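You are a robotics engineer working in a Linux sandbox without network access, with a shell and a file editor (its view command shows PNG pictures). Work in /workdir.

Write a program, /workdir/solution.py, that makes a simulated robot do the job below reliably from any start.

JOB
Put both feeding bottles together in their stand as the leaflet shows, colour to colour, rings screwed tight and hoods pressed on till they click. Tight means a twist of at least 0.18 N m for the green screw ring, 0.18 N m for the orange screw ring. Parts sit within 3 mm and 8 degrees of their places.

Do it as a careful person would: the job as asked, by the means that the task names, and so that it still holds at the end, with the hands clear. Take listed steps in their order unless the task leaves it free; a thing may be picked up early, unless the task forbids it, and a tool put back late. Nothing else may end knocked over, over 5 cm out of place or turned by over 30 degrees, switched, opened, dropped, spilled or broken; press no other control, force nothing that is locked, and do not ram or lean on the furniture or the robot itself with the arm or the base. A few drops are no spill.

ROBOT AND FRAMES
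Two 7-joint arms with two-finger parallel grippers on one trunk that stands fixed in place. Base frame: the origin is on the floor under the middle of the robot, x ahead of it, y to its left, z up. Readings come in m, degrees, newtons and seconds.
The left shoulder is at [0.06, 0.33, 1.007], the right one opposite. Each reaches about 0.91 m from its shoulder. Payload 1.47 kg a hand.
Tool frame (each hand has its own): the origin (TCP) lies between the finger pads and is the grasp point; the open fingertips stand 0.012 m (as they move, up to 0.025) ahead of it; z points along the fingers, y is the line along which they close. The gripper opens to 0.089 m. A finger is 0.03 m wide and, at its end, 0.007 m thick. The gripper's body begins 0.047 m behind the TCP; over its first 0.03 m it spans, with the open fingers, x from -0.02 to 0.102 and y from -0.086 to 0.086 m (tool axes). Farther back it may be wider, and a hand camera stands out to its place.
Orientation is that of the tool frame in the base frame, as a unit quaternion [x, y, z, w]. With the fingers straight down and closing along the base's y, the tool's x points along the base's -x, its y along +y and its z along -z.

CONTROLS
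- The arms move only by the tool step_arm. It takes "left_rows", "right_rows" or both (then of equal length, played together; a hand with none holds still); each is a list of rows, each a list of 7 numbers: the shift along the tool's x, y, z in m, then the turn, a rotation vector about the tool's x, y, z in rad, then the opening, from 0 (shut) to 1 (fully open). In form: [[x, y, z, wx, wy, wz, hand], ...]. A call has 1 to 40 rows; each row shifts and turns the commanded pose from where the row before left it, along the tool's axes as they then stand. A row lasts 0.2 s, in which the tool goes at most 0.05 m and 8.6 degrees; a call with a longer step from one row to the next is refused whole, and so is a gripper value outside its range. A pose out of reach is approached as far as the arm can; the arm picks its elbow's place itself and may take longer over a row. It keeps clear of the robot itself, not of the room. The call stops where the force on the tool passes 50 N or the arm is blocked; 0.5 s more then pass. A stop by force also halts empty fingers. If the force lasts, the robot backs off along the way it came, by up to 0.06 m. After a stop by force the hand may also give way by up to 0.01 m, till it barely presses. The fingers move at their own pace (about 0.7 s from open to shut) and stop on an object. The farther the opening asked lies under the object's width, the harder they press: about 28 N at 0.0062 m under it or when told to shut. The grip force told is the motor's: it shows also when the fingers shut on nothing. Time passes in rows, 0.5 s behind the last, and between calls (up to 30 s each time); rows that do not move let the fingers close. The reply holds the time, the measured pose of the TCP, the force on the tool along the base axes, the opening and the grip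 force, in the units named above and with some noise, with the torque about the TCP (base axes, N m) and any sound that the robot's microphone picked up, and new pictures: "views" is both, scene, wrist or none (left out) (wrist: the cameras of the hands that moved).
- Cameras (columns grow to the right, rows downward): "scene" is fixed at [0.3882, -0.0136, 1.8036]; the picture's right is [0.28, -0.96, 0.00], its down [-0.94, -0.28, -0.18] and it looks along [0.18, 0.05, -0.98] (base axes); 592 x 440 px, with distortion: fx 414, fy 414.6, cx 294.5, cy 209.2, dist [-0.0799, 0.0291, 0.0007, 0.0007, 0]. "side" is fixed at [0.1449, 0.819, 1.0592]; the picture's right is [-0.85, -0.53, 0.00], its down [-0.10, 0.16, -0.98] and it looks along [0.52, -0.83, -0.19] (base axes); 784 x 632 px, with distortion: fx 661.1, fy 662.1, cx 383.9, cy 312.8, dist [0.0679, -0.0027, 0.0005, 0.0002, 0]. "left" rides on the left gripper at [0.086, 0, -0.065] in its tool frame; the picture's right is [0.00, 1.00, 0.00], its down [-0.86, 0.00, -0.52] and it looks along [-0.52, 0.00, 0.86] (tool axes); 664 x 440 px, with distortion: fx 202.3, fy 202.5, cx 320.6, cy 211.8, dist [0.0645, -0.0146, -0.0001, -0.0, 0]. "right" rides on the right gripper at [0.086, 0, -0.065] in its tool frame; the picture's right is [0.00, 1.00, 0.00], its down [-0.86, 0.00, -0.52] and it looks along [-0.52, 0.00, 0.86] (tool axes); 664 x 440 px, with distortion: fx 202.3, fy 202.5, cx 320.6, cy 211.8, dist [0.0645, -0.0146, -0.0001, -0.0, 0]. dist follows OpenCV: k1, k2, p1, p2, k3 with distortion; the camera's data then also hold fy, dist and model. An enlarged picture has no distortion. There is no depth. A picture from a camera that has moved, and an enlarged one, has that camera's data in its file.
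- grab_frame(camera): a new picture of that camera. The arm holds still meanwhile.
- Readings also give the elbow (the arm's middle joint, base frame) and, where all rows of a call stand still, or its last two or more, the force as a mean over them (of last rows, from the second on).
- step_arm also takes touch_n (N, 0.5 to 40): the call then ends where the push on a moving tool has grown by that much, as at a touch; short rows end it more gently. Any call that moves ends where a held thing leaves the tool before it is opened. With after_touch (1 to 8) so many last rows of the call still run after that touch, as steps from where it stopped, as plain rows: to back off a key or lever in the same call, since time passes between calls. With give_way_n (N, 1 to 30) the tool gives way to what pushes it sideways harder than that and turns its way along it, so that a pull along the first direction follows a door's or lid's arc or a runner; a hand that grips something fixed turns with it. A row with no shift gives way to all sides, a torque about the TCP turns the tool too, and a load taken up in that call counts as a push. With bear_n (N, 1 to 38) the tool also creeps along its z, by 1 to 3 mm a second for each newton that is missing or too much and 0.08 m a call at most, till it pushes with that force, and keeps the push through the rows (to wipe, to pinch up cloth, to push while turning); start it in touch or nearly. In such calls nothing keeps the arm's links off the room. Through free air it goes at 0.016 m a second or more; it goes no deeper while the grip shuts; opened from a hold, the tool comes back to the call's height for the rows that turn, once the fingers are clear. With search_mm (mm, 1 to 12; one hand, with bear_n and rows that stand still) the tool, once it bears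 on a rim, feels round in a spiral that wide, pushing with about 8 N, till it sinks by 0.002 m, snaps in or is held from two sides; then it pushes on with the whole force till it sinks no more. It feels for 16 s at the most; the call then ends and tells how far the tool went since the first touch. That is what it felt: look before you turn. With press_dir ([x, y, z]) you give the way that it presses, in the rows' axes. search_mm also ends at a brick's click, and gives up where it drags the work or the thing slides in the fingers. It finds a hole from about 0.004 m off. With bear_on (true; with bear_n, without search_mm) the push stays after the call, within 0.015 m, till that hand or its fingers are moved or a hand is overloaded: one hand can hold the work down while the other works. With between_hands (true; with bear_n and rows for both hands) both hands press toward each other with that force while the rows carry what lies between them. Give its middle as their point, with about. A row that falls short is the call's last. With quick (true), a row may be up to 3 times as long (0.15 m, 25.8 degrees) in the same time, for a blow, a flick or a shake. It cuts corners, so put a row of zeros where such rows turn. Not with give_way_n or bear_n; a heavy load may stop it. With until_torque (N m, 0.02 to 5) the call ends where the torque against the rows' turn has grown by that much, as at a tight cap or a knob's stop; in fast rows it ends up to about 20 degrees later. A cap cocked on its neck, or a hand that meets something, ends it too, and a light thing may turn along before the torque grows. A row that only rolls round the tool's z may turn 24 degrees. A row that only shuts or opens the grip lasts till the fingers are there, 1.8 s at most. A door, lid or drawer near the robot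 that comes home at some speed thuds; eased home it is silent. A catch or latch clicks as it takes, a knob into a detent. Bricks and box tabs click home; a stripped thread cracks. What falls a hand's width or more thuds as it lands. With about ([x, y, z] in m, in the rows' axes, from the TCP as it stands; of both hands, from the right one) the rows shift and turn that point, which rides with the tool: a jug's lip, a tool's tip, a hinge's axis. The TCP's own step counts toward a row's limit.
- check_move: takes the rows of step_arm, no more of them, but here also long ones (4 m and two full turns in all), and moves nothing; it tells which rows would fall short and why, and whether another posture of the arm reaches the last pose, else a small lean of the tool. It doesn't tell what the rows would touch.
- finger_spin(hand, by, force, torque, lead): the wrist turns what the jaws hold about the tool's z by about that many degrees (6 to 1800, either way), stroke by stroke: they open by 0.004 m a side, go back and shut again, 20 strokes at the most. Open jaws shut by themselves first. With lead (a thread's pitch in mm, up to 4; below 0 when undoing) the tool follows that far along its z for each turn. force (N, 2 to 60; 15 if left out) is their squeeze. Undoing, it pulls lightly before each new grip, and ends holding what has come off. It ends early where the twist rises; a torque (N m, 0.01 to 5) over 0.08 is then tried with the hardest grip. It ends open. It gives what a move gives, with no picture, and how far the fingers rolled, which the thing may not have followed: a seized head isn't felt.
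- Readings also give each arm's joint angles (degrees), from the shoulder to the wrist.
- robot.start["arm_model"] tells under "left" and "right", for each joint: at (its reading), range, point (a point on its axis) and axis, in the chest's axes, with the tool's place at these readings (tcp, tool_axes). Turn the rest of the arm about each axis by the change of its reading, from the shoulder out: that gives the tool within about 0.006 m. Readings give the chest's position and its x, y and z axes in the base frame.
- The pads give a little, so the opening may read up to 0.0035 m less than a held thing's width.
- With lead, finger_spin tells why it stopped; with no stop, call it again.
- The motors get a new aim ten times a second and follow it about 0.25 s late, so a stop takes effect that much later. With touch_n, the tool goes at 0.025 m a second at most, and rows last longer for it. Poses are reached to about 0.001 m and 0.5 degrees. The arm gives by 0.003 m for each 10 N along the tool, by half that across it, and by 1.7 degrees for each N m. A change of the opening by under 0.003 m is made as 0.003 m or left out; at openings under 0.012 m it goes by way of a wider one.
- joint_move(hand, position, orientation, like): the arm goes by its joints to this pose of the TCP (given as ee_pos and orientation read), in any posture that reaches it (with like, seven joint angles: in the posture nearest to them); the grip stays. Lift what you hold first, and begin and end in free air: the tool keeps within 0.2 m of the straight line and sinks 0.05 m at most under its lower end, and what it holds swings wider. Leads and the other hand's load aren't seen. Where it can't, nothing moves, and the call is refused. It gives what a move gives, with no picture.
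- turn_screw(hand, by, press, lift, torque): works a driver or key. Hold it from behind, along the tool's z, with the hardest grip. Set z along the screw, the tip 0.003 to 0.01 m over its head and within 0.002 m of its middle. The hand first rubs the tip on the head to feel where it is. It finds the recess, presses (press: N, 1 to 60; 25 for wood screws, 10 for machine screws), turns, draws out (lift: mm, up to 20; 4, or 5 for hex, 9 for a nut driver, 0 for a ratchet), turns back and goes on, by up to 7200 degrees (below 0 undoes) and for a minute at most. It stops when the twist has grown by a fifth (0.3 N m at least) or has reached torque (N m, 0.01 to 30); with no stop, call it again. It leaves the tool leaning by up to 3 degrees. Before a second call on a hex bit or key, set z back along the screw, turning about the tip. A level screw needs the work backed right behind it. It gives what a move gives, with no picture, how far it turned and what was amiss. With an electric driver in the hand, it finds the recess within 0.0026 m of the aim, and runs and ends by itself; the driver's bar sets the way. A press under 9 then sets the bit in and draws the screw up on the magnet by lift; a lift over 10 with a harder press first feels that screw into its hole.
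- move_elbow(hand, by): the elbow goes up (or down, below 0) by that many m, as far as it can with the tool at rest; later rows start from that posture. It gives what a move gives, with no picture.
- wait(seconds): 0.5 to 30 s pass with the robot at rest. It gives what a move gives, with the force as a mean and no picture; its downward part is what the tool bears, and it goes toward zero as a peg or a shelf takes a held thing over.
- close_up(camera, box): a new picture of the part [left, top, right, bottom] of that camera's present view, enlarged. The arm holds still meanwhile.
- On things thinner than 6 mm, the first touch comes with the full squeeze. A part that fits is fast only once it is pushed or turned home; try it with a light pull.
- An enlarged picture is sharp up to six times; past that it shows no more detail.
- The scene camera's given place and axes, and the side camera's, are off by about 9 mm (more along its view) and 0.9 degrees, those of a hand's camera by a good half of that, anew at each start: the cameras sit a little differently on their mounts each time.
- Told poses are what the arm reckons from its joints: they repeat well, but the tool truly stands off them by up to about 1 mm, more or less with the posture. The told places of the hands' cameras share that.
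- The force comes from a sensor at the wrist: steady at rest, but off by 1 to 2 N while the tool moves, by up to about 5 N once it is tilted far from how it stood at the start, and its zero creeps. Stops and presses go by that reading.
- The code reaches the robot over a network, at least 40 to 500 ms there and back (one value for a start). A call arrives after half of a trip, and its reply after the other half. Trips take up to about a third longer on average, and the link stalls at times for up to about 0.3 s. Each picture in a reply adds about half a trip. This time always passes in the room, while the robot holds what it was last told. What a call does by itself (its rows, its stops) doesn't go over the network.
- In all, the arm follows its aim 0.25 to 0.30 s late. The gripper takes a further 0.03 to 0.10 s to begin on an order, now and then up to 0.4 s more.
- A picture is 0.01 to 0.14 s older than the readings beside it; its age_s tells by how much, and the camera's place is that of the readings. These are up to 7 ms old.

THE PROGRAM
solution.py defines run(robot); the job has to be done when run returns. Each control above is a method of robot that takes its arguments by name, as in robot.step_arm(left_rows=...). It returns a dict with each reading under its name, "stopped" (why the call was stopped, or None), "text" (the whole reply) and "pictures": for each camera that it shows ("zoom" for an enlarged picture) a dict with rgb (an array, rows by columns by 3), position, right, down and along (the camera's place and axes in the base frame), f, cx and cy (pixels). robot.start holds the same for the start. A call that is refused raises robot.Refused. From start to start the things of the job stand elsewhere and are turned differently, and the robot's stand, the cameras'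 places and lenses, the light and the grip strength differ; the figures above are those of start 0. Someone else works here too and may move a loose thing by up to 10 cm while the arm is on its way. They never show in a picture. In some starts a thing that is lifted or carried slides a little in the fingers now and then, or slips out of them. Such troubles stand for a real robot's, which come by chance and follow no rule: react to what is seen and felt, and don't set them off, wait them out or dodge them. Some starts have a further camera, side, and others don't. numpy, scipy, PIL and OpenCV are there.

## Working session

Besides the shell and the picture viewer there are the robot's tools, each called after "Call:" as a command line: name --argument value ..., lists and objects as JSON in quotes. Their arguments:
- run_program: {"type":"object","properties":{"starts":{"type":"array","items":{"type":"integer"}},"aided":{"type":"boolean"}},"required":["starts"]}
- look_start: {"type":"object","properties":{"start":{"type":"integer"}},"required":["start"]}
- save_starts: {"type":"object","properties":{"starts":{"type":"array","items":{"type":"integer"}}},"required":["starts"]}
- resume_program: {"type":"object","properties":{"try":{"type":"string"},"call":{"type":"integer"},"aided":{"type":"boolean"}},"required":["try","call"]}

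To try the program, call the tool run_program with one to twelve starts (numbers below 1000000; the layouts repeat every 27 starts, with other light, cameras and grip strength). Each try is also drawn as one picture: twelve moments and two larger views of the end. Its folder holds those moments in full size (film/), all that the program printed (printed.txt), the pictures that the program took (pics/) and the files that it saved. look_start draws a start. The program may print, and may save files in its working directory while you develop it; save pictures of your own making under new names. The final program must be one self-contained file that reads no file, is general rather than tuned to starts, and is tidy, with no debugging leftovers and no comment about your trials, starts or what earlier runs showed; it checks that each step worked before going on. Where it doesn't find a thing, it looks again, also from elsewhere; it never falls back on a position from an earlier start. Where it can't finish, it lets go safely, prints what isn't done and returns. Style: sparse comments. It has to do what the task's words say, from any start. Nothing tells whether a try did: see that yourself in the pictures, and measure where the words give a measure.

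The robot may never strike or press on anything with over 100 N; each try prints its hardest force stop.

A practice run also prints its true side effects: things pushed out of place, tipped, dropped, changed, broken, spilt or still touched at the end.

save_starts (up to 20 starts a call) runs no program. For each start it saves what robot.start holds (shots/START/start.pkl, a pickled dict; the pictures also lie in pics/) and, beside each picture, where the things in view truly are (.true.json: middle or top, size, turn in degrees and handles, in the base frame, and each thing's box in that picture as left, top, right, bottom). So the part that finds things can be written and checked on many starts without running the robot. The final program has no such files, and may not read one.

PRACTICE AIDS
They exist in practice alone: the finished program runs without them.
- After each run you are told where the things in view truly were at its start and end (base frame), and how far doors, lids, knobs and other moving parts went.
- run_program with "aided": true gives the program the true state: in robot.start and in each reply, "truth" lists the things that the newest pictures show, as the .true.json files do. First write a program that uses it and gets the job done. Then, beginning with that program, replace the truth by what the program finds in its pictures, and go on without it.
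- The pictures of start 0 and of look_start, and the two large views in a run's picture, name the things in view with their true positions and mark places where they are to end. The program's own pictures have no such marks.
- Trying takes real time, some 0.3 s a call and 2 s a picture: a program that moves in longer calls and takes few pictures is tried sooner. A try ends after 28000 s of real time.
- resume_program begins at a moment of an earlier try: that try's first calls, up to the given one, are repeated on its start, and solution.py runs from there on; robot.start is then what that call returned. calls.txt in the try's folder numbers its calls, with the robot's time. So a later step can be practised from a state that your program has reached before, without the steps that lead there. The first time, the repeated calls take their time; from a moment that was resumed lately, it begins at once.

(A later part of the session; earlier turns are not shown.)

Call:
run_program --starts '[9,54,55,56,58,60]' --aided true

```text
start 9: the program ran to its end; ended at 480 s after 319 calls; force stops 0; side effects: fb green ring is still touched; picture: runs/021_start9/film.png
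truly, at the start (base frame, m): bottle stand middle [0.6, 0.007, 0.757], turned -86.0 degrees; green feeding bottle middle [0.64, -0.168, 0.799], turned -72.0 degrees; vent tube middle [0.431, 0.165, 0.754], turned -65.0 degrees; teat middle [0.427, -0.006, 0.761], turned -98.0 degrees; orange feeding bottle middle [0.696, -0.266, 0.799], turned 57.0 degrees; vent tube middle [0.717, 0.347, 0.753], turned 87.0 degrees; teat middle [0.694, 0.113, 0.761], turned 168.0 degrees; green screw ring middle [0.527, 0.197, 0.75], turned 65.0 degrees; green hood middle [0.472, -0.24, 0.765], turned -26.0 degrees; orange screw ring middle [0.436, -0.095, 0.75], turned 73.0 degrees; orange hood middle [0.468, 0.3, 0.765], turned -80.0 degrees; cone sieve middle [0.465, -0.42, 0.774], turned -90.0 degrees; press bowl middle [0.629, -0.4, 0.773], turned -12.0 degrees; pulp cup middle [0.465, -0.53, 0.769], turned -90.0 degrees; drip rack middle [0.65, 0.28, 0.774], turned -90.0 degrees
truly, at the end (base frame, m): bottle stand middle [0.601, 0.007, 0.757], turned -86.0 degrees; green feeding bottle middle [0.598, 0.052, 0.809], turned -54.0 degrees; vent tube middle [0.597, 0.052, 0.845], turned 45.0 degrees; teat middle [0.73, -0.087, 0.752], turned -156.0 degrees; orange feeding bottle middle [0.605, -0.039, 0.809], turned 81.0 degrees; vent tube middle [0.605, -0.039, 0.845], turned 53.0 degrees; teat middle [0.596, -0.037, 0.898], turned 16.0 degrees; green screw ring middle [0.36, 0.45, 1.067], turned 89.0 degrees; green hood middle [0.472, -0.24, 0.765], turned -26.0 degrees; orange screw ring middle [0.436, -0.095, 0.75], turned 73.0 degrees; orange hood middle [0.468, 0.3, 0.765], turned -80.0 degrees; cone sieve middle [0.465, -0.42, 0.774], turned -90.0 degrees; pulp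 cup middle [0.465, -0.53, 0.769], turned -90.0 degrees; berry press crank middle [0.474, -0.652, 0.762], turned -84.0 degrees; press bowl middle [0.629, -0.4, 0.773], turned -12.0 degrees; berry press foot middle [0.62, -0.645, 0.854], turned -90.0 degrees
he green side; screw ring on the orange side; green ring screwed tight; orange ring screwed tight; hood on the green side; green hood pressed on; hood on the orange side; orange hood pressed on.
316 > recover
317  . step_ l 1 [589.1  52.  965.9] F [-0.1  0.4 -0.4] Tz -0.03 op 54.3 22.9  
318 . joint l  [ 360.   450.  1079.9] F [ 0.7  0.4 -0.2] Tz -0.01 op 54.3 23.2 dq 2 
                                                                                                                                                                                                                                                                                                                                                                                                                                                                                                                                                                                                                                                                                                                                                                                                                                                                                                                                                                                                                                                                                                                                                                                                                                                                                                                                                                                                                                                                                                                                                             
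END calls 319 real 622 cpu 28 ['92:the orange bottle did not go down onto its seat', '102:the orange bottle did not go down onto its seat', '218:the tan teat did not go down onto its seat', '230:the tan teat did not go down onto its seat', '242:the tan teat did not go down onto its seat', '270:the green bottle is not where it was', '280:the green screw ring did not go down onto its seat', '289:the green screw ring did not go down onto its seat', '298:the green screw ring did not go down onto its seat', '307:the green screw ring did not go down onto its seat', '316:the green screw ring did not go down onto its seat']

start 54: the program ran to its end; ended at 308 s after 157 calls; force stops 0; side effects: fb orange vent is still touched; picture: runs/021_start54/film.png
truly, at the start (base frame, m): bottle stand middle [0.697, 0.043, 0.757], turned -90.0 degrees; green feeding bottle middle [0.725, -0.13, 0.799], turned -113.0 degrees; vent tube middle [0.818, 0.337, 0.754], turned -113.0 degrees; teat middle [0.573, 0.071, 0.761], turned 170.0 degrees; orange feeding bottle middle [0.692, -0.252, 0.799], turned -37.0 degrees; vent tube middle [0.56, 0.277, 0.754], turned -111.0 degrees; teat middle [0.551, -0.14, 0.761], turned -24.0 degrees; green screw ring middle [0.593, 0.142, 0.75], turned 9.0 degrees; green hood middle [0.536, -0.239, 0.765], turned -180.0 degrees; orange screw ring middle [0.589, -0.037, 0.75], turned 135.0 degrees; orange hood middle [0.641, 0.241, 0.765], turned -7.0 degrees; cone sieve middle [0.565, -0.42, 0.774], turned -90.0 degrees; drip rack middle [0.736, 0.269, 0.774], turned -86.0 degrees
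truly, at the end (base frame, m): bottle stand middle [0.694, 0.054, 0.757], turned -101.0 degrees; green feeding bottle middle [0.704, 0.099, 0.809], turned -110.0 degrees; vent tube middle [0.818, 0.337, 0.754], turned -113.0 degrees; teat middle [0.573, 0.071, 0.761], turned 170.0 degrees; orange feeding bottle middle [0.593, 0.297, 0.767], turned -113.0 degrees; vent tube middle [0.312, 0.451, 1.053], turned 146.0 degrees; teat middle [0.551, -0.14, 0.761], turned -24.0 degrees; green screw ring middle [0.593, 0.142, 0.75], turned 9.0 degrees; green hood middle [0.536, -0.239, 0.765], turned -180.0 degrees; orange screw ring middle [0.589, -0.037, 0.75], turned 135.0 degrees; orange hood middle [0.657, 0.225, 0.765], turned -3.0 degrees; cone sieve middle [0.565, -0.42, 0.774], turned -90.0 degrees; pulp cup middle [0.565, -0.53, 0.769], turned -90.0 degrees; berry press crank middle [0.574, -0.652, 0.762], turned -84.0 degrees
it found no way there; nothing moved
151    from [  3.  42.  -7.  76. -93. -59.  69.] to [ -9.   6.  -4. 101. -47.  13.  24.] dev 94 sink 0
152 . joint l  [ 792.5  265.3 1163.9] F [ 0.3  0.1 -0.3] Tz -0.07 op 20.3 28.0 dq 1 
153 REFUSED joint_move joint_move was refused: it found no way there; nothing moved
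153    from [ -4.  24.  -4.  88. -71. -22.  47.] to [ -9.   6.  -4. 101. -47.  13.  24.] dev 26 sink 0
154 . joint l  [ 781.1  371.5 1198. ] F [ 0.3  0.7 -0.7] Tz -0.12 op 20.3 28.1 dq 5 
155 . joint l  [ 730.4  461.8 1201.8] F [ 0.2  1.  -0.2] Tz -0.12 op 20.3 27.7 dq 1 
156 . joint l  [ 360.   451.3 1079.8] F [ 0.   0.6 -0.4] Tz -0.03 op 20.3 27.6 dq 1 
                                                                                                                                                                                                                                                                                                                                                                                                                                                                                                                                                                                                                                                                                                                                                                                                                                                                                                                                                                                                                                                                                                                                                                                                                                                                                                                                                                                                                                                                                                                                                             
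END calls 157 real 340 cpu 22 ['103:stopped in row 16 (right hand): the force on the tool changed by as mu', '112:the blue vent tube is not where it was', '131:the green bottle is not where it was', '135:the green bottle is not where it was', '145:the green bottle is not where it was', '149:the green bottle is not where it was']

start 55: the program ran to its end; ended at 0 s after 0 calls; force stops 0; side effects: none; picture: runs/021_start55/film.png
truly, at the start (base frame, m): bottle stand middle [0.658, 0.137, 0.757], turned -94.0 degrees; green feeding bottle middle [0.675, -0.03, 0.799], turned 12.0 degrees; vent tube middle [0.763, 0.422, 0.753], turned 25.0 degrees; teat middle [0.539, 0.188, 0.761], turned 129.0 degrees; orange feeding bottle middle [0.687, -0.119, 0.799], turned -119.0 degrees; vent tube middle [0.664, 0.428, 0.754], turned -50.0 degrees; teat middle [0.468, 0.243, 0.761], turned -157.0 degrees; green screw ring middle [0.518, 0.103, 0.75], turned 109.0 degrees; green hood middle [0.561, -0.097, 0.765], turned -115.0 degrees; orange screw ring middle [0.499, 0.009, 0.75], turned 110.0 degrees; orange hood middle [0.506, 0.363, 0.765], turned -41.0 degrees; drip rack middle [0.715, 0.362, 0.774], turned -99.0 degrees; cone sieve middle [0.515, -0.37, 0.774], turned -90.0 degrees; press bowl middle [0.679, -0.35, 0.773], turned -12.0 degrees
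truly, at the end (base frame, m): bottle stand middle [0.658, 0.137, 0.757], turned -94.0 degrees; green feeding bottle middle [0.675, -0.03, 0.799], turned 12.0 degrees; vent tube middle [0.763, 0.422, 0.753], turned 25.0 degrees; teat middle [0.539, 0.188, 0.761], turned 129.0 degrees; orange feeding bottle middle [0.687, -0.119, 0.799], turned -119.0 degrees; vent tube middle [0.664, 0.428, 0.754], turned -50.0 degrees; teat middle [0.468, 0.243, 0.761], turned -157.0 degrees; green screw ring middle [0.518, 0.103, 0.75], turned 109.0 degrees; green hood middle [0.561, -0.097, 0.765], turned -115.0 degrees; orange screw ring middle [0.499, 0.009, 0.75], turned 110.0 degrees; orange hood middle [0.506, 0.363, 0.765], turned -41.0 degrees; drip rack middle [0.715, 0.362, 0.774], turned -99.0 degrees; cone sieve middle [0.515, -0.37, 0.774], turned -90.0 degrees; press bowl middle [0.679, -0.35, 0.773], turned -12.0 degrees
de; green ring screwed tight; orange ring screwed tight; hood on the green side; green hood pressed on; hood on the orange side; orange hood pressed on.
  0 > recover
Traceback (most recent call last):
  File "solution.py", line 1530, in run
    try: _run(robot)
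         ~~~~^^^^^^^
  File "solution.py", line 1454, in run
    job.rig.park(hand)
    ~~~~~~~~~~~~^^^^^^
  File "solution.py", line 926, in park
    self.travel(hand, hand.parking)
    ~~~~~~~~~~~^^^^^^^^^^^^^^^^^^^^
  File "solution.py", line 904, in travel
    for q in self.route(hand, goal):
             ~~~~~~~~~~^^^^^^^^^^^^
  File "solution.py", line 901, in route
    raise Trouble(f"the {hand.name} hand has no clear way")
<run_path>.Trouble: the left hand has no clear way

                                                                                                                                                                                                                                                                                                                                                                                                                                                                                                                                                                                                                                                                                                                                                                                                                                                                                                                                                                                                                                                                                                                                                                                                                                                                                                                                                                                                                                                                                                                                                             
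END calls 0 real 1 cpu 2 ['0:the right hand has no clear way', '0:the right hand has no clear way', '0:the right hand has no clear way', '0:the right hand has no clear way', '0:the right hand has no clear way', '0:the right hand has no clear way']

start 56: the program ran to its end; ended at 7 s after 3 calls; force stops 0; side effects: none; picture: runs/021_start56/film.png
truly, at the start (base frame, m): bottle stand middle [0.603, -0.068, 0.757], turned -90.0 degrees; green feeding bottle middle [0.496, -0.007, 0.799], turned 25.0 degrees; vent tube middle [0.561, 0.206, 0.754], turned 89.0 degrees; teat middle [0.705, -0.024, 0.761], turned -110.0 degrees; orange feeding bottle middle [0.42, -0.291, 0.799], turned 35.0 degrees; vent tube middle [0.673, 0.217, 0.755], turned -157.0 degrees; teat middle [0.567, 0.104, 0.761], turned 77.0 degrees; green screw ring middle [0.488, 0.131, 0.75], turned 12.0 degrees; green hood middle [0.596, -0.387, 0.765], turned 103.0 degrees; orange screw ring middle [0.611, -0.302, 0.75], turned -37.0 degrees; orange hood middle [0.404, 0.035, 0.765], turned 130.0 degrees; cone sieve middle [0.465, -0.52, 0.774], turned -90.0 degrees; press bowl middle [0.629, -0.5, 0.773], turned -12.0 degrees; pulp cup middle [0.465, -0.63, 0.769], turned -90.0 degrees; drip rack middle [0.671, 0.139, 0.774], turned -67.0 degrees
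truly, at the end (base frame, m): bottle stand middle [0.603, -0.068, 0.757], turned -90.0 degrees; green feeding bottle middle [0.496, -0.007, 0.799], turned 25.0 degrees; vent tube middle [0.561, 0.206, 0.754], turned 89.0 degrees; teat middle [0.705, -0.024, 0.761], turned -110.0 degrees; orange feeding bottle middle [0.42, -0.291, 0.799], turned 35.0 degrees; vent tube middle [0.673, 0.217, 0.755], turned -157.0 degrees; teat middle [0.567, 0.104, 0.761], turned 77.0 degrees; green screw ring middle [0.488, 0.131, 0.75], turned 12.0 degrees; green hood middle [0.596, -0.387, 0.765], turned 103.0 degrees; orange screw ring middle [0.611, -0.302, 0.75], turned -37.0 degrees; orange hood middle [0.404, 0.035, 0.765], turned 130.0 degrees; cone sieve middle [0.465, -0.52, 0.774], turned -90.0 degrees; press bowl middle [0.629, -0.5, 0.773], turned -12.0 degrees; pulp cup middle [0.465, -0.63, 0.769], turned -90.0 degrees
 1 . joint l  [ 411.5  290.2 1087.2] F [ 0.2 -0.1  0.1] Tz 0.00 op 88.8 0.1 dq 0 
  2 . joint l  [ 359.8  449.6 1080.3] F [ 0.1 -0.2 -0.1] Tz -0.01 op 88.8 0.0 dq 1 
Traceback (most recent call last):
  File "solution.py", line 1530, in run
    try: _run(robot)
         ~~~~^^^^^^^
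  File "solution.py", line 1454, in run
    job.rig.park(hand)
    ~~~~~~~~~~~~^^^^^^
  File "solution.py", line 926, in park
    self.travel(hand, hand.parking)
    ~~~~~~~~~~~^^^^^^^^^^^^^^^^^^^^
  File "solution.py", line 904, in travel
    for q in self.route(hand, goal):
             ~~~~~~~~~~^^^^^^^^^^^^
  File "solution.py", line 901, in route
    raise Trouble(f"the {hand.name} hand has no clear way")
<run_path>.Trouble: the right hand has no clear way

                                                                                                                                                                                                                                                                                                                                                                                                                                                                                                                                                                                                                                                                                                                                                                                                                                                                                                                                                                                                                                                                                                                                                                                                                                                                                                                                                                                                                                                                                                                                                             
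END calls 3 real 8 cpu 2 ['0:the right hand has no clear way', '0:the right hand has no clear way', '0:the right hand has no clear way', '0:the right hand has no clear way', '0:the right hand has no clear way', '0:the right hand has no clear way']

start 58: the program ran to its end; ended at 378 s after 256 calls; force stops 0; side effects: fb orange vent on the floor; picture: runs/021_start58/film.png
truly, at the start (base frame, m): bottle stand middle [0.652, 0.137, 0.757], turned 65.0 degrees; green feeding bottle middle [0.7, -0.014, 0.799], turned 18.0 degrees; vent tube middle [0.676, 0.331, 0.753], turned -29.0 degrees; teat middle [0.531, 0.165, 0.761], turned -155.0 degrees; orange feeding bottle middle [0.592, -0.14, 0.799], turned -79.0 degrees; vent tube middle [0.712, 0.422, 0.754], turned -41.0 degrees; teat middle [0.604, -0.023, 0.761], turned 146.0 degrees; green screw ring middle [0.48, 0.31, 0.75], turned -93.0 degrees; green hood middle [0.43, -0.102, 0.765], turned 74.0 degrees; orange screw ring middle [0.536, -0.227, 0.75], turned -76.0 degrees; orange hood middle [0.398, 0.146, 0.765], turned -23.0 degrees; cone sieve middle [0.465, -0.37, 0.774], turned -90.0 degrees; press bowl middle [0.629, -0.35, 0.773], turned -12.0 degrees; drip rack middle [0.621, 0.348, 0.774], turned -107.0 degrees; pulp cup middle [0.465, -0.48, 0.769], turned -90.0 degrees; leaflet middle [0.852, 0.092, 0.873], turned -89.0 degrees
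truly, at the end (base frame, m): bottle stand middle [0.651, 0.137, 0.757], turned 65.0 degrees; green feeding bottle middle [0.631, 0.095, 0.809], turned 34.0 degrees; vent tube middle [0.676, 0.331, 0.753], turned -29.0 degrees; teat middle [0.531, 0.165, 0.761], turned -155.0 degrees; orange feeding bottle middle [0.702, 0.403, 0.801], turned 18.0 degrees; vent tube middle [0.59, 0.438, 0.014], turned -92.0 degrees; teat middle [0.604, -0.023, 0.761], turned 146.0 degrees; green screw ring middle [0.48, 0.31, 0.75], turned -93.0 degrees; green hood middle [0.43, -0.102, 0.765], turned 74.0 degrees; orange screw ring middle [0.536, -0.227, 0.75], turned -76.0 degrees; orange hood middle [0.398, 0.146, 0.765], turned -23.0 degrees; cone sieve middle [0.465, -0.37, 0.774], turned -90.0 degrees; pulp cup middle [0.465, -0.48, 0.769], turned -90.0 degrees; berry press crank middle [0.474, -0.602, 0.762], turned -84.0 degrees; drip rack middle [0.621, 0.348, 0.774], turned -107.0 degrees; press bowl middle [0.629, -0.35, 0.773], turned -12.0 degrees
q 1 
249  . joint r  [ 480.1 -389.7 1050.1] F [-0.4  0.1  0.4] Tz -0.02 op 88.6 0.1 dq 1 
252  . joint r  [ 430.5 -129.2 1070.3] F [-0.2  0.3  0.2] Tz -0.03 op 88.6 0.1 dq 0 
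254  !! TROUBLE the blue vent tube is not to be seen
Gave up: the blue vent tube is not to be seen. Not done: vent tube on the green side; vent tube on the orange side; teat on the green side; teat on the orange side; screw ring on the green side; screw ring on the orange side; green ring screwed tight; orange ring screwed tight; hood on the green side; green hood pressed on; hood on the orange side; orange hood pressed on.
254 > recover
255 . joint r  [ 360.5 -449.8 1080.4] F [-0.1  0.5  0.2] Tz -0.01 op 88.6 0.1 dq 1 
                                                                                                                                                                                                                                                                                                                                                                                                                                                                                                                                                                                                                                                                                                                                                                                                                                                                                                                                                                                                                                                                                                                                                                                                                                                                                                                                                                                                                                                                                                                                                             
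END calls 256 real 399 cpu 30 ['100:the blue vent tube is not where it was', '130:the blue vent tube is not to be seen', '161:the blue vent tube is not to be seen', '193:the blue vent tube is not to be seen', '224:the blue vent tube is not to be seen', '254:the blue vent tube is not to be seen']

start 60: the program ran to its end; ended at 6 s after 3 calls; force stops 0; side effects: none; picture: runs/021_start60/film.png
truly, at the start (base frame, m): bottle stand middle [0.597, 0.143, 0.757], turned 100.0 degrees; green feeding bottle middle [0.551, -0.196, 0.799], turned -129.0 degrees; vent tube middle [0.763, 0.435, 0.754], turned -63.0 degrees; teat middle [0.582, 0.375, 0.761], turned 132.0 degrees; orange feeding bottle middle [0.655, -0.117, 0.799], turned 75.0 degrees; vent tube middle [0.557, 0.336, 0.754], turned -9.0 degrees; teat middle [0.434, 0.053, 0.761], turned -117.0 degrees; green screw ring middle [0.516, -0.025, 0.75], turned 77.0 degrees; green hood middle [0.761, -0.203, 0.765], turned -40.0 degrees; orange screw ring middle [0.433, -0.227, 0.75], turned 21.0 degrees; orange hood middle [0.46, 0.346, 0.765], turned 133.0 degrees; drip rack middle [0.671, 0.354, 0.774], turned -91.0 degrees; cone sieve middle [0.465, -0.37, 0.774], turned -90.0 degrees; press bowl middle [0.629, -0.35, 0.773], turned -12.0 degrees
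truly, at the end (base frame, m): bottle stand middle [0.597, 0.143, 0.757], turned 100.0 degrees; green feeding bottle middle [0.551, -0.196, 0.799], turned -129.0 degrees; vent tube middle [0.763, 0.435, 0.754], turned -63.0 degrees; teat middle [0.582, 0.375, 0.761], turned 132.0 degrees; orange feeding bottle middle [0.655, -0.117, 0.799], turned 75.0 degrees; vent tube middle [0.557, 0.336, 0.754], turned -9.0 degrees; teat middle [0.434, 0.053, 0.761], turned -117.0 degrees; green screw ring middle [0.516, -0.025, 0.75], turned 77.0 degrees; green hood middle [0.761, -0.203, 0.765], turned -40.0 degrees; orange screw ring middle [0.433, -0.227, 0.75], turned 21.0 degrees; orange hood middle [0.46, 0.346, 0.765], turned 133.0 degrees; drip rack middle [0.671, 0.354, 0.774], turned -91.0 degrees; cone sieve middle [0.465, -0.37, 0.774], turned -90.0 degrees; pulp cup middle [0.465, -0.48, 0.769], turned -90.0 degrees; berry press crank middle [0.474, -0.602, 0.762], turned -84.0 degrees; press bowl middle [0.629, -0.35, 0.773], turned -12.0 degrees
nge side; green ring screwed tight; orange ring screwed tight; hood on the green side; green hood pressed on; hood on the orange side; orange hood pressed on.
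  3 > recover
Traceback (most recent call last):
  File "solution.py", line 1530, in run
    try: _run(robot)
         ~~~~^^^^^^^
  File "solution.py", line 1454, in run
    job.rig.park(hand)
    ~~~~~~~~~~~~^^^^^^
  File "solution.py", line 926, in park
    self.travel(hand, hand.parking)
    ~~~~~~~~~~~^^^^^^^^^^^^^^^^^^^^
  File "solution.py", line 904, in travel
    for q in self.route(hand, goal):
             ~~~~~~~~~~^^^^^^^^^^^^
  File "solution.py", line 901, in route
    raise Trouble(f"the {hand.name} hand has no clear way")
<run_path>.Trouble: the left hand has no clear way

                                                                                                                                                                                                                                                                                                                                                                                                                                                                                                                                                                                                                                                                                                                                                                                                                                                                                                                                                                                                                                                                                                                                                                                                                                                                                                                                                                                                                                                                                                                                                             
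END calls 3 real 6 cpu 2 ['3:the left hand has no clear way', '3:the left hand has no clear way', '3:the left hand has no clear way', '3:the left hand has no clear way', '3:the left hand has no clear way', '3:the left hand has no clear way']
```

```bash
cd /workdir && wc -l src/*.py dev/*.py && ls runs | tail -20
```

```text
  235 src/10_kin.py
  161 src/20_shapes.py
  214 src/30_vision.py
  132 src/40_survey.py
   37 src/50_scene.py
  192 src/60_rig.py
  170 src/70_plan.py
  313 src/80_job.py
   79 dev/99_debug.py
 1533 total
018_start28
019_start54
019_start55
019_start56
019_start57
019_start58
019_start59
019_start60
019_start61
019_start62
019_start63
019_start64
019_start65
020_start9
021_start54
021_start55
021_start56
021_start58
021_start60
021_start9
```

```bash
cd /workdir && cat src/00* src/10_kin.py src/20_shapes.py 2>/dev/null
```

```text
"""Assemble two feeding bottles in their stand: bottles, vent tubes, teats, rings, hoods."""
import collections
import functools
import itertools

import cv2
import numpy as np
from scipy import ndimage
from scipy.spatial import ConvexHull
from scipy.spatial.distance import cdist
from scipy.spatial.transform import Rotation

MM = 1e-3
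TABLE = 0.74
HANDS = ("left", "right")
COLOURS = ("green", "orange")
X, Y, UP = np.eye(3)
FULL_OPENING = 0.0888


class Trouble(Exception):
    """A step did not work out."""


# ---------------------------------------------------------------- geometry

def unit(v):
    return v / np.maximum(np.linalg.norm(v, axis=-1, keepdims=True), 1e-12)


def turn(axis, degrees):
    return Rotation.from_rotvec(np.multiply.outer(np.radians(degrees), axis)).as_matrix()


def pose(position=(0, 0, 0), axes=np.eye(3)):
    position, axes = np.asarray(position, float), np.asarray(axes, float)
    T = np.zeros(np.broadcast_shapes(position.shape[:-1], axes.shape[:-2]) + (4, 4))
    T[..., :3, :3], T[..., :3, 3], T[..., 3, 3] = axes, position, 1
    return T


def shifted(T, by):
    return pose(T[..., :3, 3] + by, T[..., :3, :3])


def apply(T, points):
    return points @ np.swapaxes(T[..., :3, :3], -1, -2) + T[..., None, :3, 3]


def inverse(T):
    return np.linalg.inv(T)


def about(centre, axes):
    return pose(centre - axes @ centre, axes)


def along(position, axis):
    """A pose whose z lies along the given axis."""
    z = unit(np.asarray(axis, float))
    y = unit(np.cross(z, X if abs(z[2]) > 0.9 else -UP))
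    return pose(position, np.column_stack([np.cross(y, z), y, z]))


def angle(a, b):
    return np.degrees(np.arccos(np.clip(np.sum(unit(a) * unit(b), -1), -1, 1)))


def tool_axes(heading, lean=0.0):
    """Fingers down, hand camera behind the heading; lean swings the fingertips toward the heading."""
    return turn(UP, heading) @ turn(Y, -np.asarray(lean, float)) @ np.diag([-1.0, 1, -1])


def between(A, B, count):
    """Poses on the straight way from A to B, without A."""
    share = np.arange(1, count + 1)[:, None] / count
    spin = Rotation.from_matrix(A[:3, :3].T @ B[:3, :3]).as_rotvec()
    return pose(A[:3, 3] + share * (B[:3, 3] - A[:3, 3]),
                A[:3, :3] @ Rotation.from_rotvec(share * spin).as_matrix())


def line(A, B, step):
    degrees = np.degrees(Rotation.from_matrix(A[:3, :3].T @ B[:3, :3]).magnitude())
    return between(A, B, 1 + int(max(np.linalg.norm((B - A)[:3, 3]) / step, degrees / 7)))


# ---------------------------------------------------------------- the robot's body

def fingertip(width):
    """How far the fingertips stand ahead of the TCP at this opening."""
    return np.sqrt(0.055 ** 2 - (width / 2 - 0.009) ** 2) - 0.030


def lattice(xs, ys, zs, radius):
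    return np.array([(x, y, z, radius) for x in xs for y in ys for z in zs])


def with_radii(centres, radii):
    return np.concatenate([centres, np.broadcast_to(radii, centres.shape[:-1])[..., None]], -1)


def carried(T, spheres):
    return with_radii(apply(T, spheres[:, :3]), spheres[:, 3])


def apart(spheres, others):
    """The least gap between each set of spheres and the others."""
    flat = spheres.reshape(-1, 4)
    gaps = (cdist(flat[:, :3], others[:, :3]) - others[:, 3]).min(1) - flat[:, 3]
    return gaps.reshape(spheres.shape[:-1]).min(-1)


TRUNK = np.vstack([lattice([0.06], (-0.33, 0.33), (0.7, 0.8, 0.9), 0.08), lattice([0], [0], (0.05, 0.35), 0.22)])


def hand_spheres(width):
    """Rows of x, y, z, radius in the tool frame."""
    w, tip = width / 2 / MM, fingertip(width) / MM
    swing = np.arcsin((w - 9) / 55)
    knuckle = np.array([35 + 56 * np.sin(swing + 0.56), -91 + 56 * np.cos(swing + 0.56)])
    root, joint = np.array([35, -91]), np.array([w + 11, tip - 46])
    links = [a + s * (b - a) for a, b in ((root, knuckle), (joint, knuckle)) for s in (0.3, 0.6, 0.85)]
    side = np.vstack([
        lattice((-12.8, -6.4, 0, 6.4, 12.8), [w + 3.2], tip - np.array([3.2, 11, 19, 28, 37]), 3.2),
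        lattice((-4.5, 4.5), [w + 10], tip - np.array([12, 20, 28, 36]), 3.6),
        lattice((-7, 7), [joint[0]], [joint[1], joint[1] - 9], 8),
        [(0, y, z, 10) for y, z in links]])
    body = np.vstack([
        lattice((-14, 0, 14), (-41, -21, 0, 21, 41), [-58], 12),
        lattice((-11, 11), (-34, 0, 34), [-78], 19),
        lattice((-9, 9), (-27, 0, 27), (-104, -130), 27),
        lattice([-47], (-10, 10), (-90, -107), 13),
        lattice([89], [0], [-73], 22),
        [(45, 0, -111, 9), (58, 0, -102, 9), (71, 0, -92, 9)]])
    return np.vstack([side, side * (1, -1, 1, 1), body]) * MM


class Arm:
    """Kinematics of one arm, for whole batches of joint angles (radians)."""

    POSTURE = np.array([0, 0.05, 1, 0, 0.15, 0, 0.1])

    def __init__(self, start, hand):
        model = start["arm_model"][hand]
        chest = pose(start["chest position"], np.array(start["chest axes"]).T)
        self.at = np.radians(model["at"])
        self.low, self.high = np.radians(model["range"]).T
        self.points = apply(chest, np.array(model["point"]))
        self.axes = unit(np.array(model["axis"]) @ chest[:3, :3].T)
        axes = Rotation.from_matrix(np.array(model["tool_axes"]).T).as_matrix()
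        self.tool = chest @ pose(model["tcp"], axes)
        self.shoulder = self.points[1]
        self.cross = np.cross(np.eye(3), self.axes[:, None])
        shoulder, upper, elbow, wrist, flange = self.points[[1, 2, 3, 4, 6]]
        forearm = self.axes[4] * np.sign(self.axes[4] @ (elbow - wrist))
        links = [(2, shoulder + s * (upper - shoulder), 0.08) for s in (0, 0.35, 0.7)]
        links += [(3, elbow, 0.085)]
        links += [(4, wrist + s * forearm, 0.066) for s in (0.07, 0.14, 0.21, 0.28)]
        links += [(4, wrist + s * self.axes[5], 0.06) for s in (-0.045, 0, 0.045)]
        links += [(4, wrist + 0.07 * forearm + s * self.axes[5], 0.06) for s in (-0.04, 0.04)]
        links += [(5, flange - s * self.tool[:3, 2], 0.05) for s in (0.015, 0.055, 0.1)]
        self.link = np.array([link[0] for link in links])
        self.centres = np.array([link[1] for link in links])
        self.radii = np.array([link[2] for link in links])

    def frames(self, q):
        d = (q - self.at)[..., None, None]
        R = np.eye(3) + np.sin(d) * self.cross + (1 - np.cos(d)) * (self.cross @ self.cross)
        F = pose(self.points - (R @ self.points[..., None])[..., 0], R)
        for j in range(1, 7):
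            F[..., j, :, :] = F[..., j - 1, :, :] @ F[..., j, :, :]
        return F

    def forward(self, q):
        return self.frames(q)[..., 6, :, :] @ self.tool

    def spheres(self, q):
        F = self.frames(q)[..., self.link, :, :]
        return with_radii((F[..., :3, :3] @ self.centres[..., None])[..., 0] + F[..., :3, 3], self.radii)

    def stretch(self, tools):
        """How far the wrist is from the shoulder with the tool in these poses, at the least."""
        return np.linalg.norm(tools[..., :3, 3] - 0.247 * tools[..., :3, 2] - self.shoulder, axis=-1) - 0.076

    def slack(self, q):
        """Degrees left to the nearest joint limit."""
        return np.degrees(np.minimum(q - self.low, self.high - q).min(-1))

    def solve(self, goals, q, rounds=30, posture=True):
        """Joint angles for each goal, starting from q, and whether they reach it."""
        q = np.array(np.broadcast_to(q, (len(goals), 7)))
        for k in range(rounds + 1):
            F = self.frames(q)
            T = F[:, 6] @ self.tool
            spin = Rotation.from_matrix(goals[:, :3, :3] @ np.swapaxes(T[:, :3, :3], 1, 2)).as_rotvec()
            miss = np.hstack([goals[:, :3, 3] - T[:, :3, 3], 0.25 * spin])
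            if k == rounds:
                return q, np.linalg.norm(miss, axis=1) < 0.7 * MM
            axes = (F[..., :3, :3] @ self.axes[..., None])[..., 0]
            points = (F[..., :3, :3] @ self.points[..., None])[..., 0] + F[..., :3, 3]
            Jt = np.concatenate([np.cross(axes, T[:, None, :3, 3] - points), 0.25 * axes], 2)
            J = np.swapaxes(Jt, 1, 2)
            wish = np.zeros_like(q)
            if posture and k < rounds - 6:
                wish = np.clip(q, self.low + 0.5, self.high - 0.5) - q - 0.3 * self.POSTURE * q
            damping = 1e-5 + 0.05 * np.sum(miss ** 2, 1)
            rest = miss[..., None] - J @ wish[..., None]
            step = wish + (Jt @ np.linalg.solve(J @ Jt + damping[:, None, None] * np.eye(6), rest))[..., 0]
            step /= np.maximum(1, np.abs(step).max(1, keepdims=True) / 0.5)
            q = q + step
            if posture and k < rounds // 2:
                q[:, 6] = (q[:, 6] + np.pi) % (2 * np.pi) - np.pi
            q = np.clip(q, self.low, self.high)

    def postures(self, goals, wrists=(0,)):
        """Elbow-up solutions for the goals, one set for each seed of the forearm's roll."""
        out = goals[:, :3, 3] - 0.2 * goals[:, :3, 2] - self.shoulder
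        found = []
        for wrist in wrists:
            q = np.tile(np.radians([0, 15, 0, 100, wrist, 60, 0]), (len(goals), 1))
            q[:, 0] = np.arctan2(out[:, 1], out[:, 0]) * self.axes[0, 2]
            x = self.forward(q)[:, :3, :2]
            roll = np.arctan2(*np.einsum("nij,ni->jn", x, goals[:, :3, 0])[::-1])
            q[:, 6] = roll * (self.axes[6] @ self.tool[:3, 2])
            found.append(self.solve(goals, q))
        return np.concatenate([f[0] for f in found]), np.concatenate([f[1] for f in found])

    def follow(self, q, goals):
        """The joint path along which the arm itself would track the goals (steps, batch, 4, 4)."""
        path, good = [], np.ones(len(q), bool)
        for goal in goals:
            q, reached = self.solve(goal, q, 4, posture=False)
            good &= reached & (self.slack(q) > 3)
            path.append(q)
        return np.array(path), good


# ---------------------------------------------------------------- shapes and things

def sample(image, uv):
    """Bilinear lookup at any array of (column, row) places."""
    flat = uv.reshape(-1, 2).astype(np.float32)
    padded = np.zeros((len(flat) // 256 + 1, 256, 2), np.float32)
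    padded.reshape(-1, 2)[:len(flat)] = flat
    found = cv2.remap(image, padded, None, cv2.INTER_LINEAR, borderMode=cv2.BORDER_REPLICATE)
    return found.reshape(-1, *image.shape[2:])[:len(flat)].reshape(uv.shape[:-1] + image.shape[2:])


class Lathe:
    """A solid of revolution about z. The profile's rows are r, z in mm and the paint from there on."""

    CELL, BORDER = 0.5 * MM, 0.03

    def __init__(self, *profile):
        self.paints = np.array([row[2] for row in itertools.accumulate(
            profile, lambda last, row: row if len(row) == 3 else (*row, last[2]))])
        self.starts = np.array([row[:2] for row in profile]) * MM
        self.steps = np.roll(self.starts, -1, 0) - self.starts
        self.normals = unit(self.steps[:, ::-1] * (1, -1))
        self.radius, self.height = self.starts.max(0)
        self.reach = np.hypot(self.radius, self.height / 2)
        self.real = self.starts[:, 0] + self.steps[:, 0] / 2 > 0
        r, z = np.meshgrid(np.arange(0, self.radius + self.BORDER, self.CELL),
                           np.arange(-self.BORDER, self.height + self.BORDER, self.CELL))
        offset = np.stack([r, z], -1)[..., None, :] - self.starts
        share = np.clip(np.sum(offset * self.steps, -1) / np.sum(self.steps ** 2, -1), 0, 1)
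        gaps = np.where(self.real, np.linalg.norm(offset - share[..., None] * self.steps, axis=-1), 1)
        level = (offset[..., 1] < 0) != (offset[..., 1] < self.steps[:, 1])
        behind = np.sum(offset * self.normals, -1) * self.steps[:, 1] < 0
        inside = np.sum(level & behind & self.real, -1) % 2
        self.field = (gaps.min(-1) * (1 - 2 * inside)).astype(np.float32)
        self.nearest = gaps.argmin(-1)
        self.balance = np.sum(inside * r * z) / np.sum(inside * r)
        rz = np.vstack([np.linspace(a, a + step, int(np.linalg.norm(step) / 0.012) + 1, endpoint=False)
                        for a, step, normal in zip(self.starts, self.steps, self.normals) if normal[0] >= 0])
        self.cloud = np.vstack([np.insert(rz, 1, 0, 1) @ turn(UP, degrees) for degrees in range(0, 360, 30)])

    def cells(self, points):
        return np.stack([np.hypot(points[..., 0], points[..., 1]), points[..., 2] + self.BORDER], -1) / self.CELL

    def distance(self, points):
        cells = self.cells(points)
        within = np.clip(cells, 0, np.array(self.field.shape[::-1]) - 1)
        return sample(self.field, within) + 0.7 * self.CELL * np.linalg.norm(cells - within, axis=-1)

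    def paint(self, points):
        r, z = np.clip(np.rint(self.cells(points)).astype(int), 0, np.array(self.field.shape[::-1]) - 1).T
        return self.paints[self.nearest[z, r]]

    def outline(self, eye):
        """Points on the rims and flanks that show as edges from the eye: place, tangent, outward side, paint."""
        def spun(rz, azimuth):
            r, z, azimuth = np.broadcast_arrays(rz[..., 0], rz[..., 1], azimuth)
            return np.stack([r * np.cos(azimuth), r * np.sin(azimuth), z], -1).reshape(-1, 3)

        found = []
        for i in np.flatnonzero(self.real):
            start, step, normal = self.starts[i], self.steps[i], self.normals[i]
            graze = (start @ normal - normal[1] * eye[2]) / (normal[0] * np.hypot(*eye[:2]) + 1e-12)
            count = int(np.linalg.norm(step) / (2.5 * MM))
            if abs(graze) < 1 and count and normal[0] > 0:
                places = start + step * (np.arange(count)[:, None] + 0.5) / count
                azimuth = np.arctan2(eye[1], eye[0]) + np.arccos(graze) * np.array([[-1], [1]])
                found.append((spun(places, azimuth), spun(step + 0 * places, azimuth),
                              spun(normal + 0 * places, azimuth), [self.paints[i]] * (2 * count)))
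            azimuth = np.arange(0, 2 * np.pi, 2.5 * MM / max(start[0], MM))
            rim, before = spun(start, azimuth), self.normals[i - 1]
            faces = [np.sum(spun(n, azimuth) * (eye - rim), 1) > 0 for n in (before, normal)]
            if before[0] * normal[1] - before[1] * normal[0] > 0.05 and start[0] > 0:
                edge, side = faces[0] != faces[1], before + normal
                paint = np.where(faces[0], self.paints[i - 1], self.paints[i])
            else:
                edge = faces[0] & faces[1] & ({self.paints[i - 1], self.paints[i]} == {"own", "white"})
                side, paint = step * (1 if self.paints[i] == "white" else -1), np.full(len(rim), "own")
            found.append((rim[edge], np.cross(UP, rim)[edge], spun(side, azimuth)[edge], paint[edge]))
        return [np.concatenate(column) for column in zip(*found)]


class Blocks:
    """A union of boxes; the rows are their middles and sizes in mm."""

    def __init__(self, *rows):
        rows = np.array(rows) * MM
        self.middles, self.halves = rows[:, :3], rows[:, 3:] / 2
        corner = (np.abs(self.middles) + self.halves).max(0)
        self.radius, self.height = np.hypot(*corner[:2]), corner[2]
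        self.reach, self.balance = np.hypot(self.radius, self.height / 2), self.height
        self.cloud = np.vstack(self.middles + self.halves * lattice(*[(-1, 1)] * 3, 0)[:, None, :3])

    def distance(self, points):
        beyond = np.abs(points[..., None, :] - self.middles) - self.halves
        return (np.linalg.norm(np.maximum(beyond, 0), axis=-1) + np.minimum(beyond.max(-1), 0)).min(-1)

    def paint(self, points):
        return np.full(len(points), "white")


SHAPES = {
    "bottle": Lathe((0, 0, "own"), (25.5, 0), (27, 2), (27, 10.5, "white"), (27, 80.5, "own"), (27, 91.5, "white"),
                    (24, 99), (19.5, 103), (19.5, 110), (20.5, 110.1), (20.5, 118), (17.5, 118), (17.5, 3), (0, 3)),
    "vent tube": Lathe((0, 0, "own"), (3.5, 0), (3.5, 44), (16, 54), (16, 59), (20.5, 59), (20.5, 62), (10, 62),
                       (10, 73.5), (8.5, 75), (0, 75)),
    "teat": Lathe((14, 0, "own"), (20, 0), (20, 2), (15.5, 2), (15.5, 16.5), (12.5, 23), (5.3, 29), (5.3, 34),
                  (6.3, 37), (3.5, 42), (0, 42), (0, 24), (14, 15)),
    "screw ring": Lathe((21, 0, "own"), (26, 0), (27.3, 1.5), (27.3, 13), (24, 14), (24, 20), (23, 21),
                        (16.3, 21), (16.3, 18), (21, 18)),
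    "hood": Lathe((24.6, 0, "own"), (27.4, 0), (27.4, 29), (22, 44), (17, 50), (0, 50), (0, 48), (16, 48), (24.6, 29)),
    "socket": Lathe((28, 8, "own"), (33.5, 8), (32.2, 34), (28.9, 34)),
    "plate": Blocks((0, 0, 4, 180, 88, 8)),
    "rack": Blocks((0, 0, 2, 132, 72, 4), (0, 0, 67, 120, 50, 4), (-58, 0, 34, 4, 50, 68), (58, 0, 34, 4, 50, 68)),
}
PAINTS = {"vent tube": "blue", "teat": "tan"}
# The leaflet's steps, each with the height over the table at which the part's foot comes to rest.
SEATS = {"bottle": 0.010, "vent tube": 0.068, "teat": 0.131, "screw ring": 0.1215, "hood": 0.131}
PITCH, THREAD = 4 * MM, 6 * MM


class Thing:
    def __init__(self, kind, colour, T=None):
        self.kind, self.colour, self.shape, self.pose = kind, colour, SHAPES[kind], T

    def __str__(self):
        return f"{self.colour} {self.kind}"

    @property
    def foot(self):
        return self.pose[:3, 3]

    @property
    def axis(self):
        return self.pose[:3, 2]

    @property
    def middle(self):
        return self.foot + self.axis * self.shape.height / 2

    def at(self, T):
        return Thing(self.kind, self.colour, T)

    def distance(self, points):
        return self.shape.distance((points - self.foot) @ self.pose[:3, :3])

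    def outline(self, view):
        points, tangents, sides, paints = self.shape.outline((view.eye - self.foot) @ self.pose[:3, :3])
        axes = self.pose[:3, :3].T
        return apply(self.pose, points), tangents @ axes, sides @ axes, np.where(paints == "own", self.colour, paints)


def gap_to(things, points, within):
    """Distance from the points to the nearest of the things, told only up to `within`."""
    gap = np.array(np.broadcast_to(within, points.shape[:-1]), float)
    for thing in things:
        near = np.sum((points - thing.middle) ** 2, -1) < (thing.shape.reach + within) ** 2
        if near.any():
            gap[near] = np.minimum(gap[near], thing.distance(points[near]))
    return gap
```

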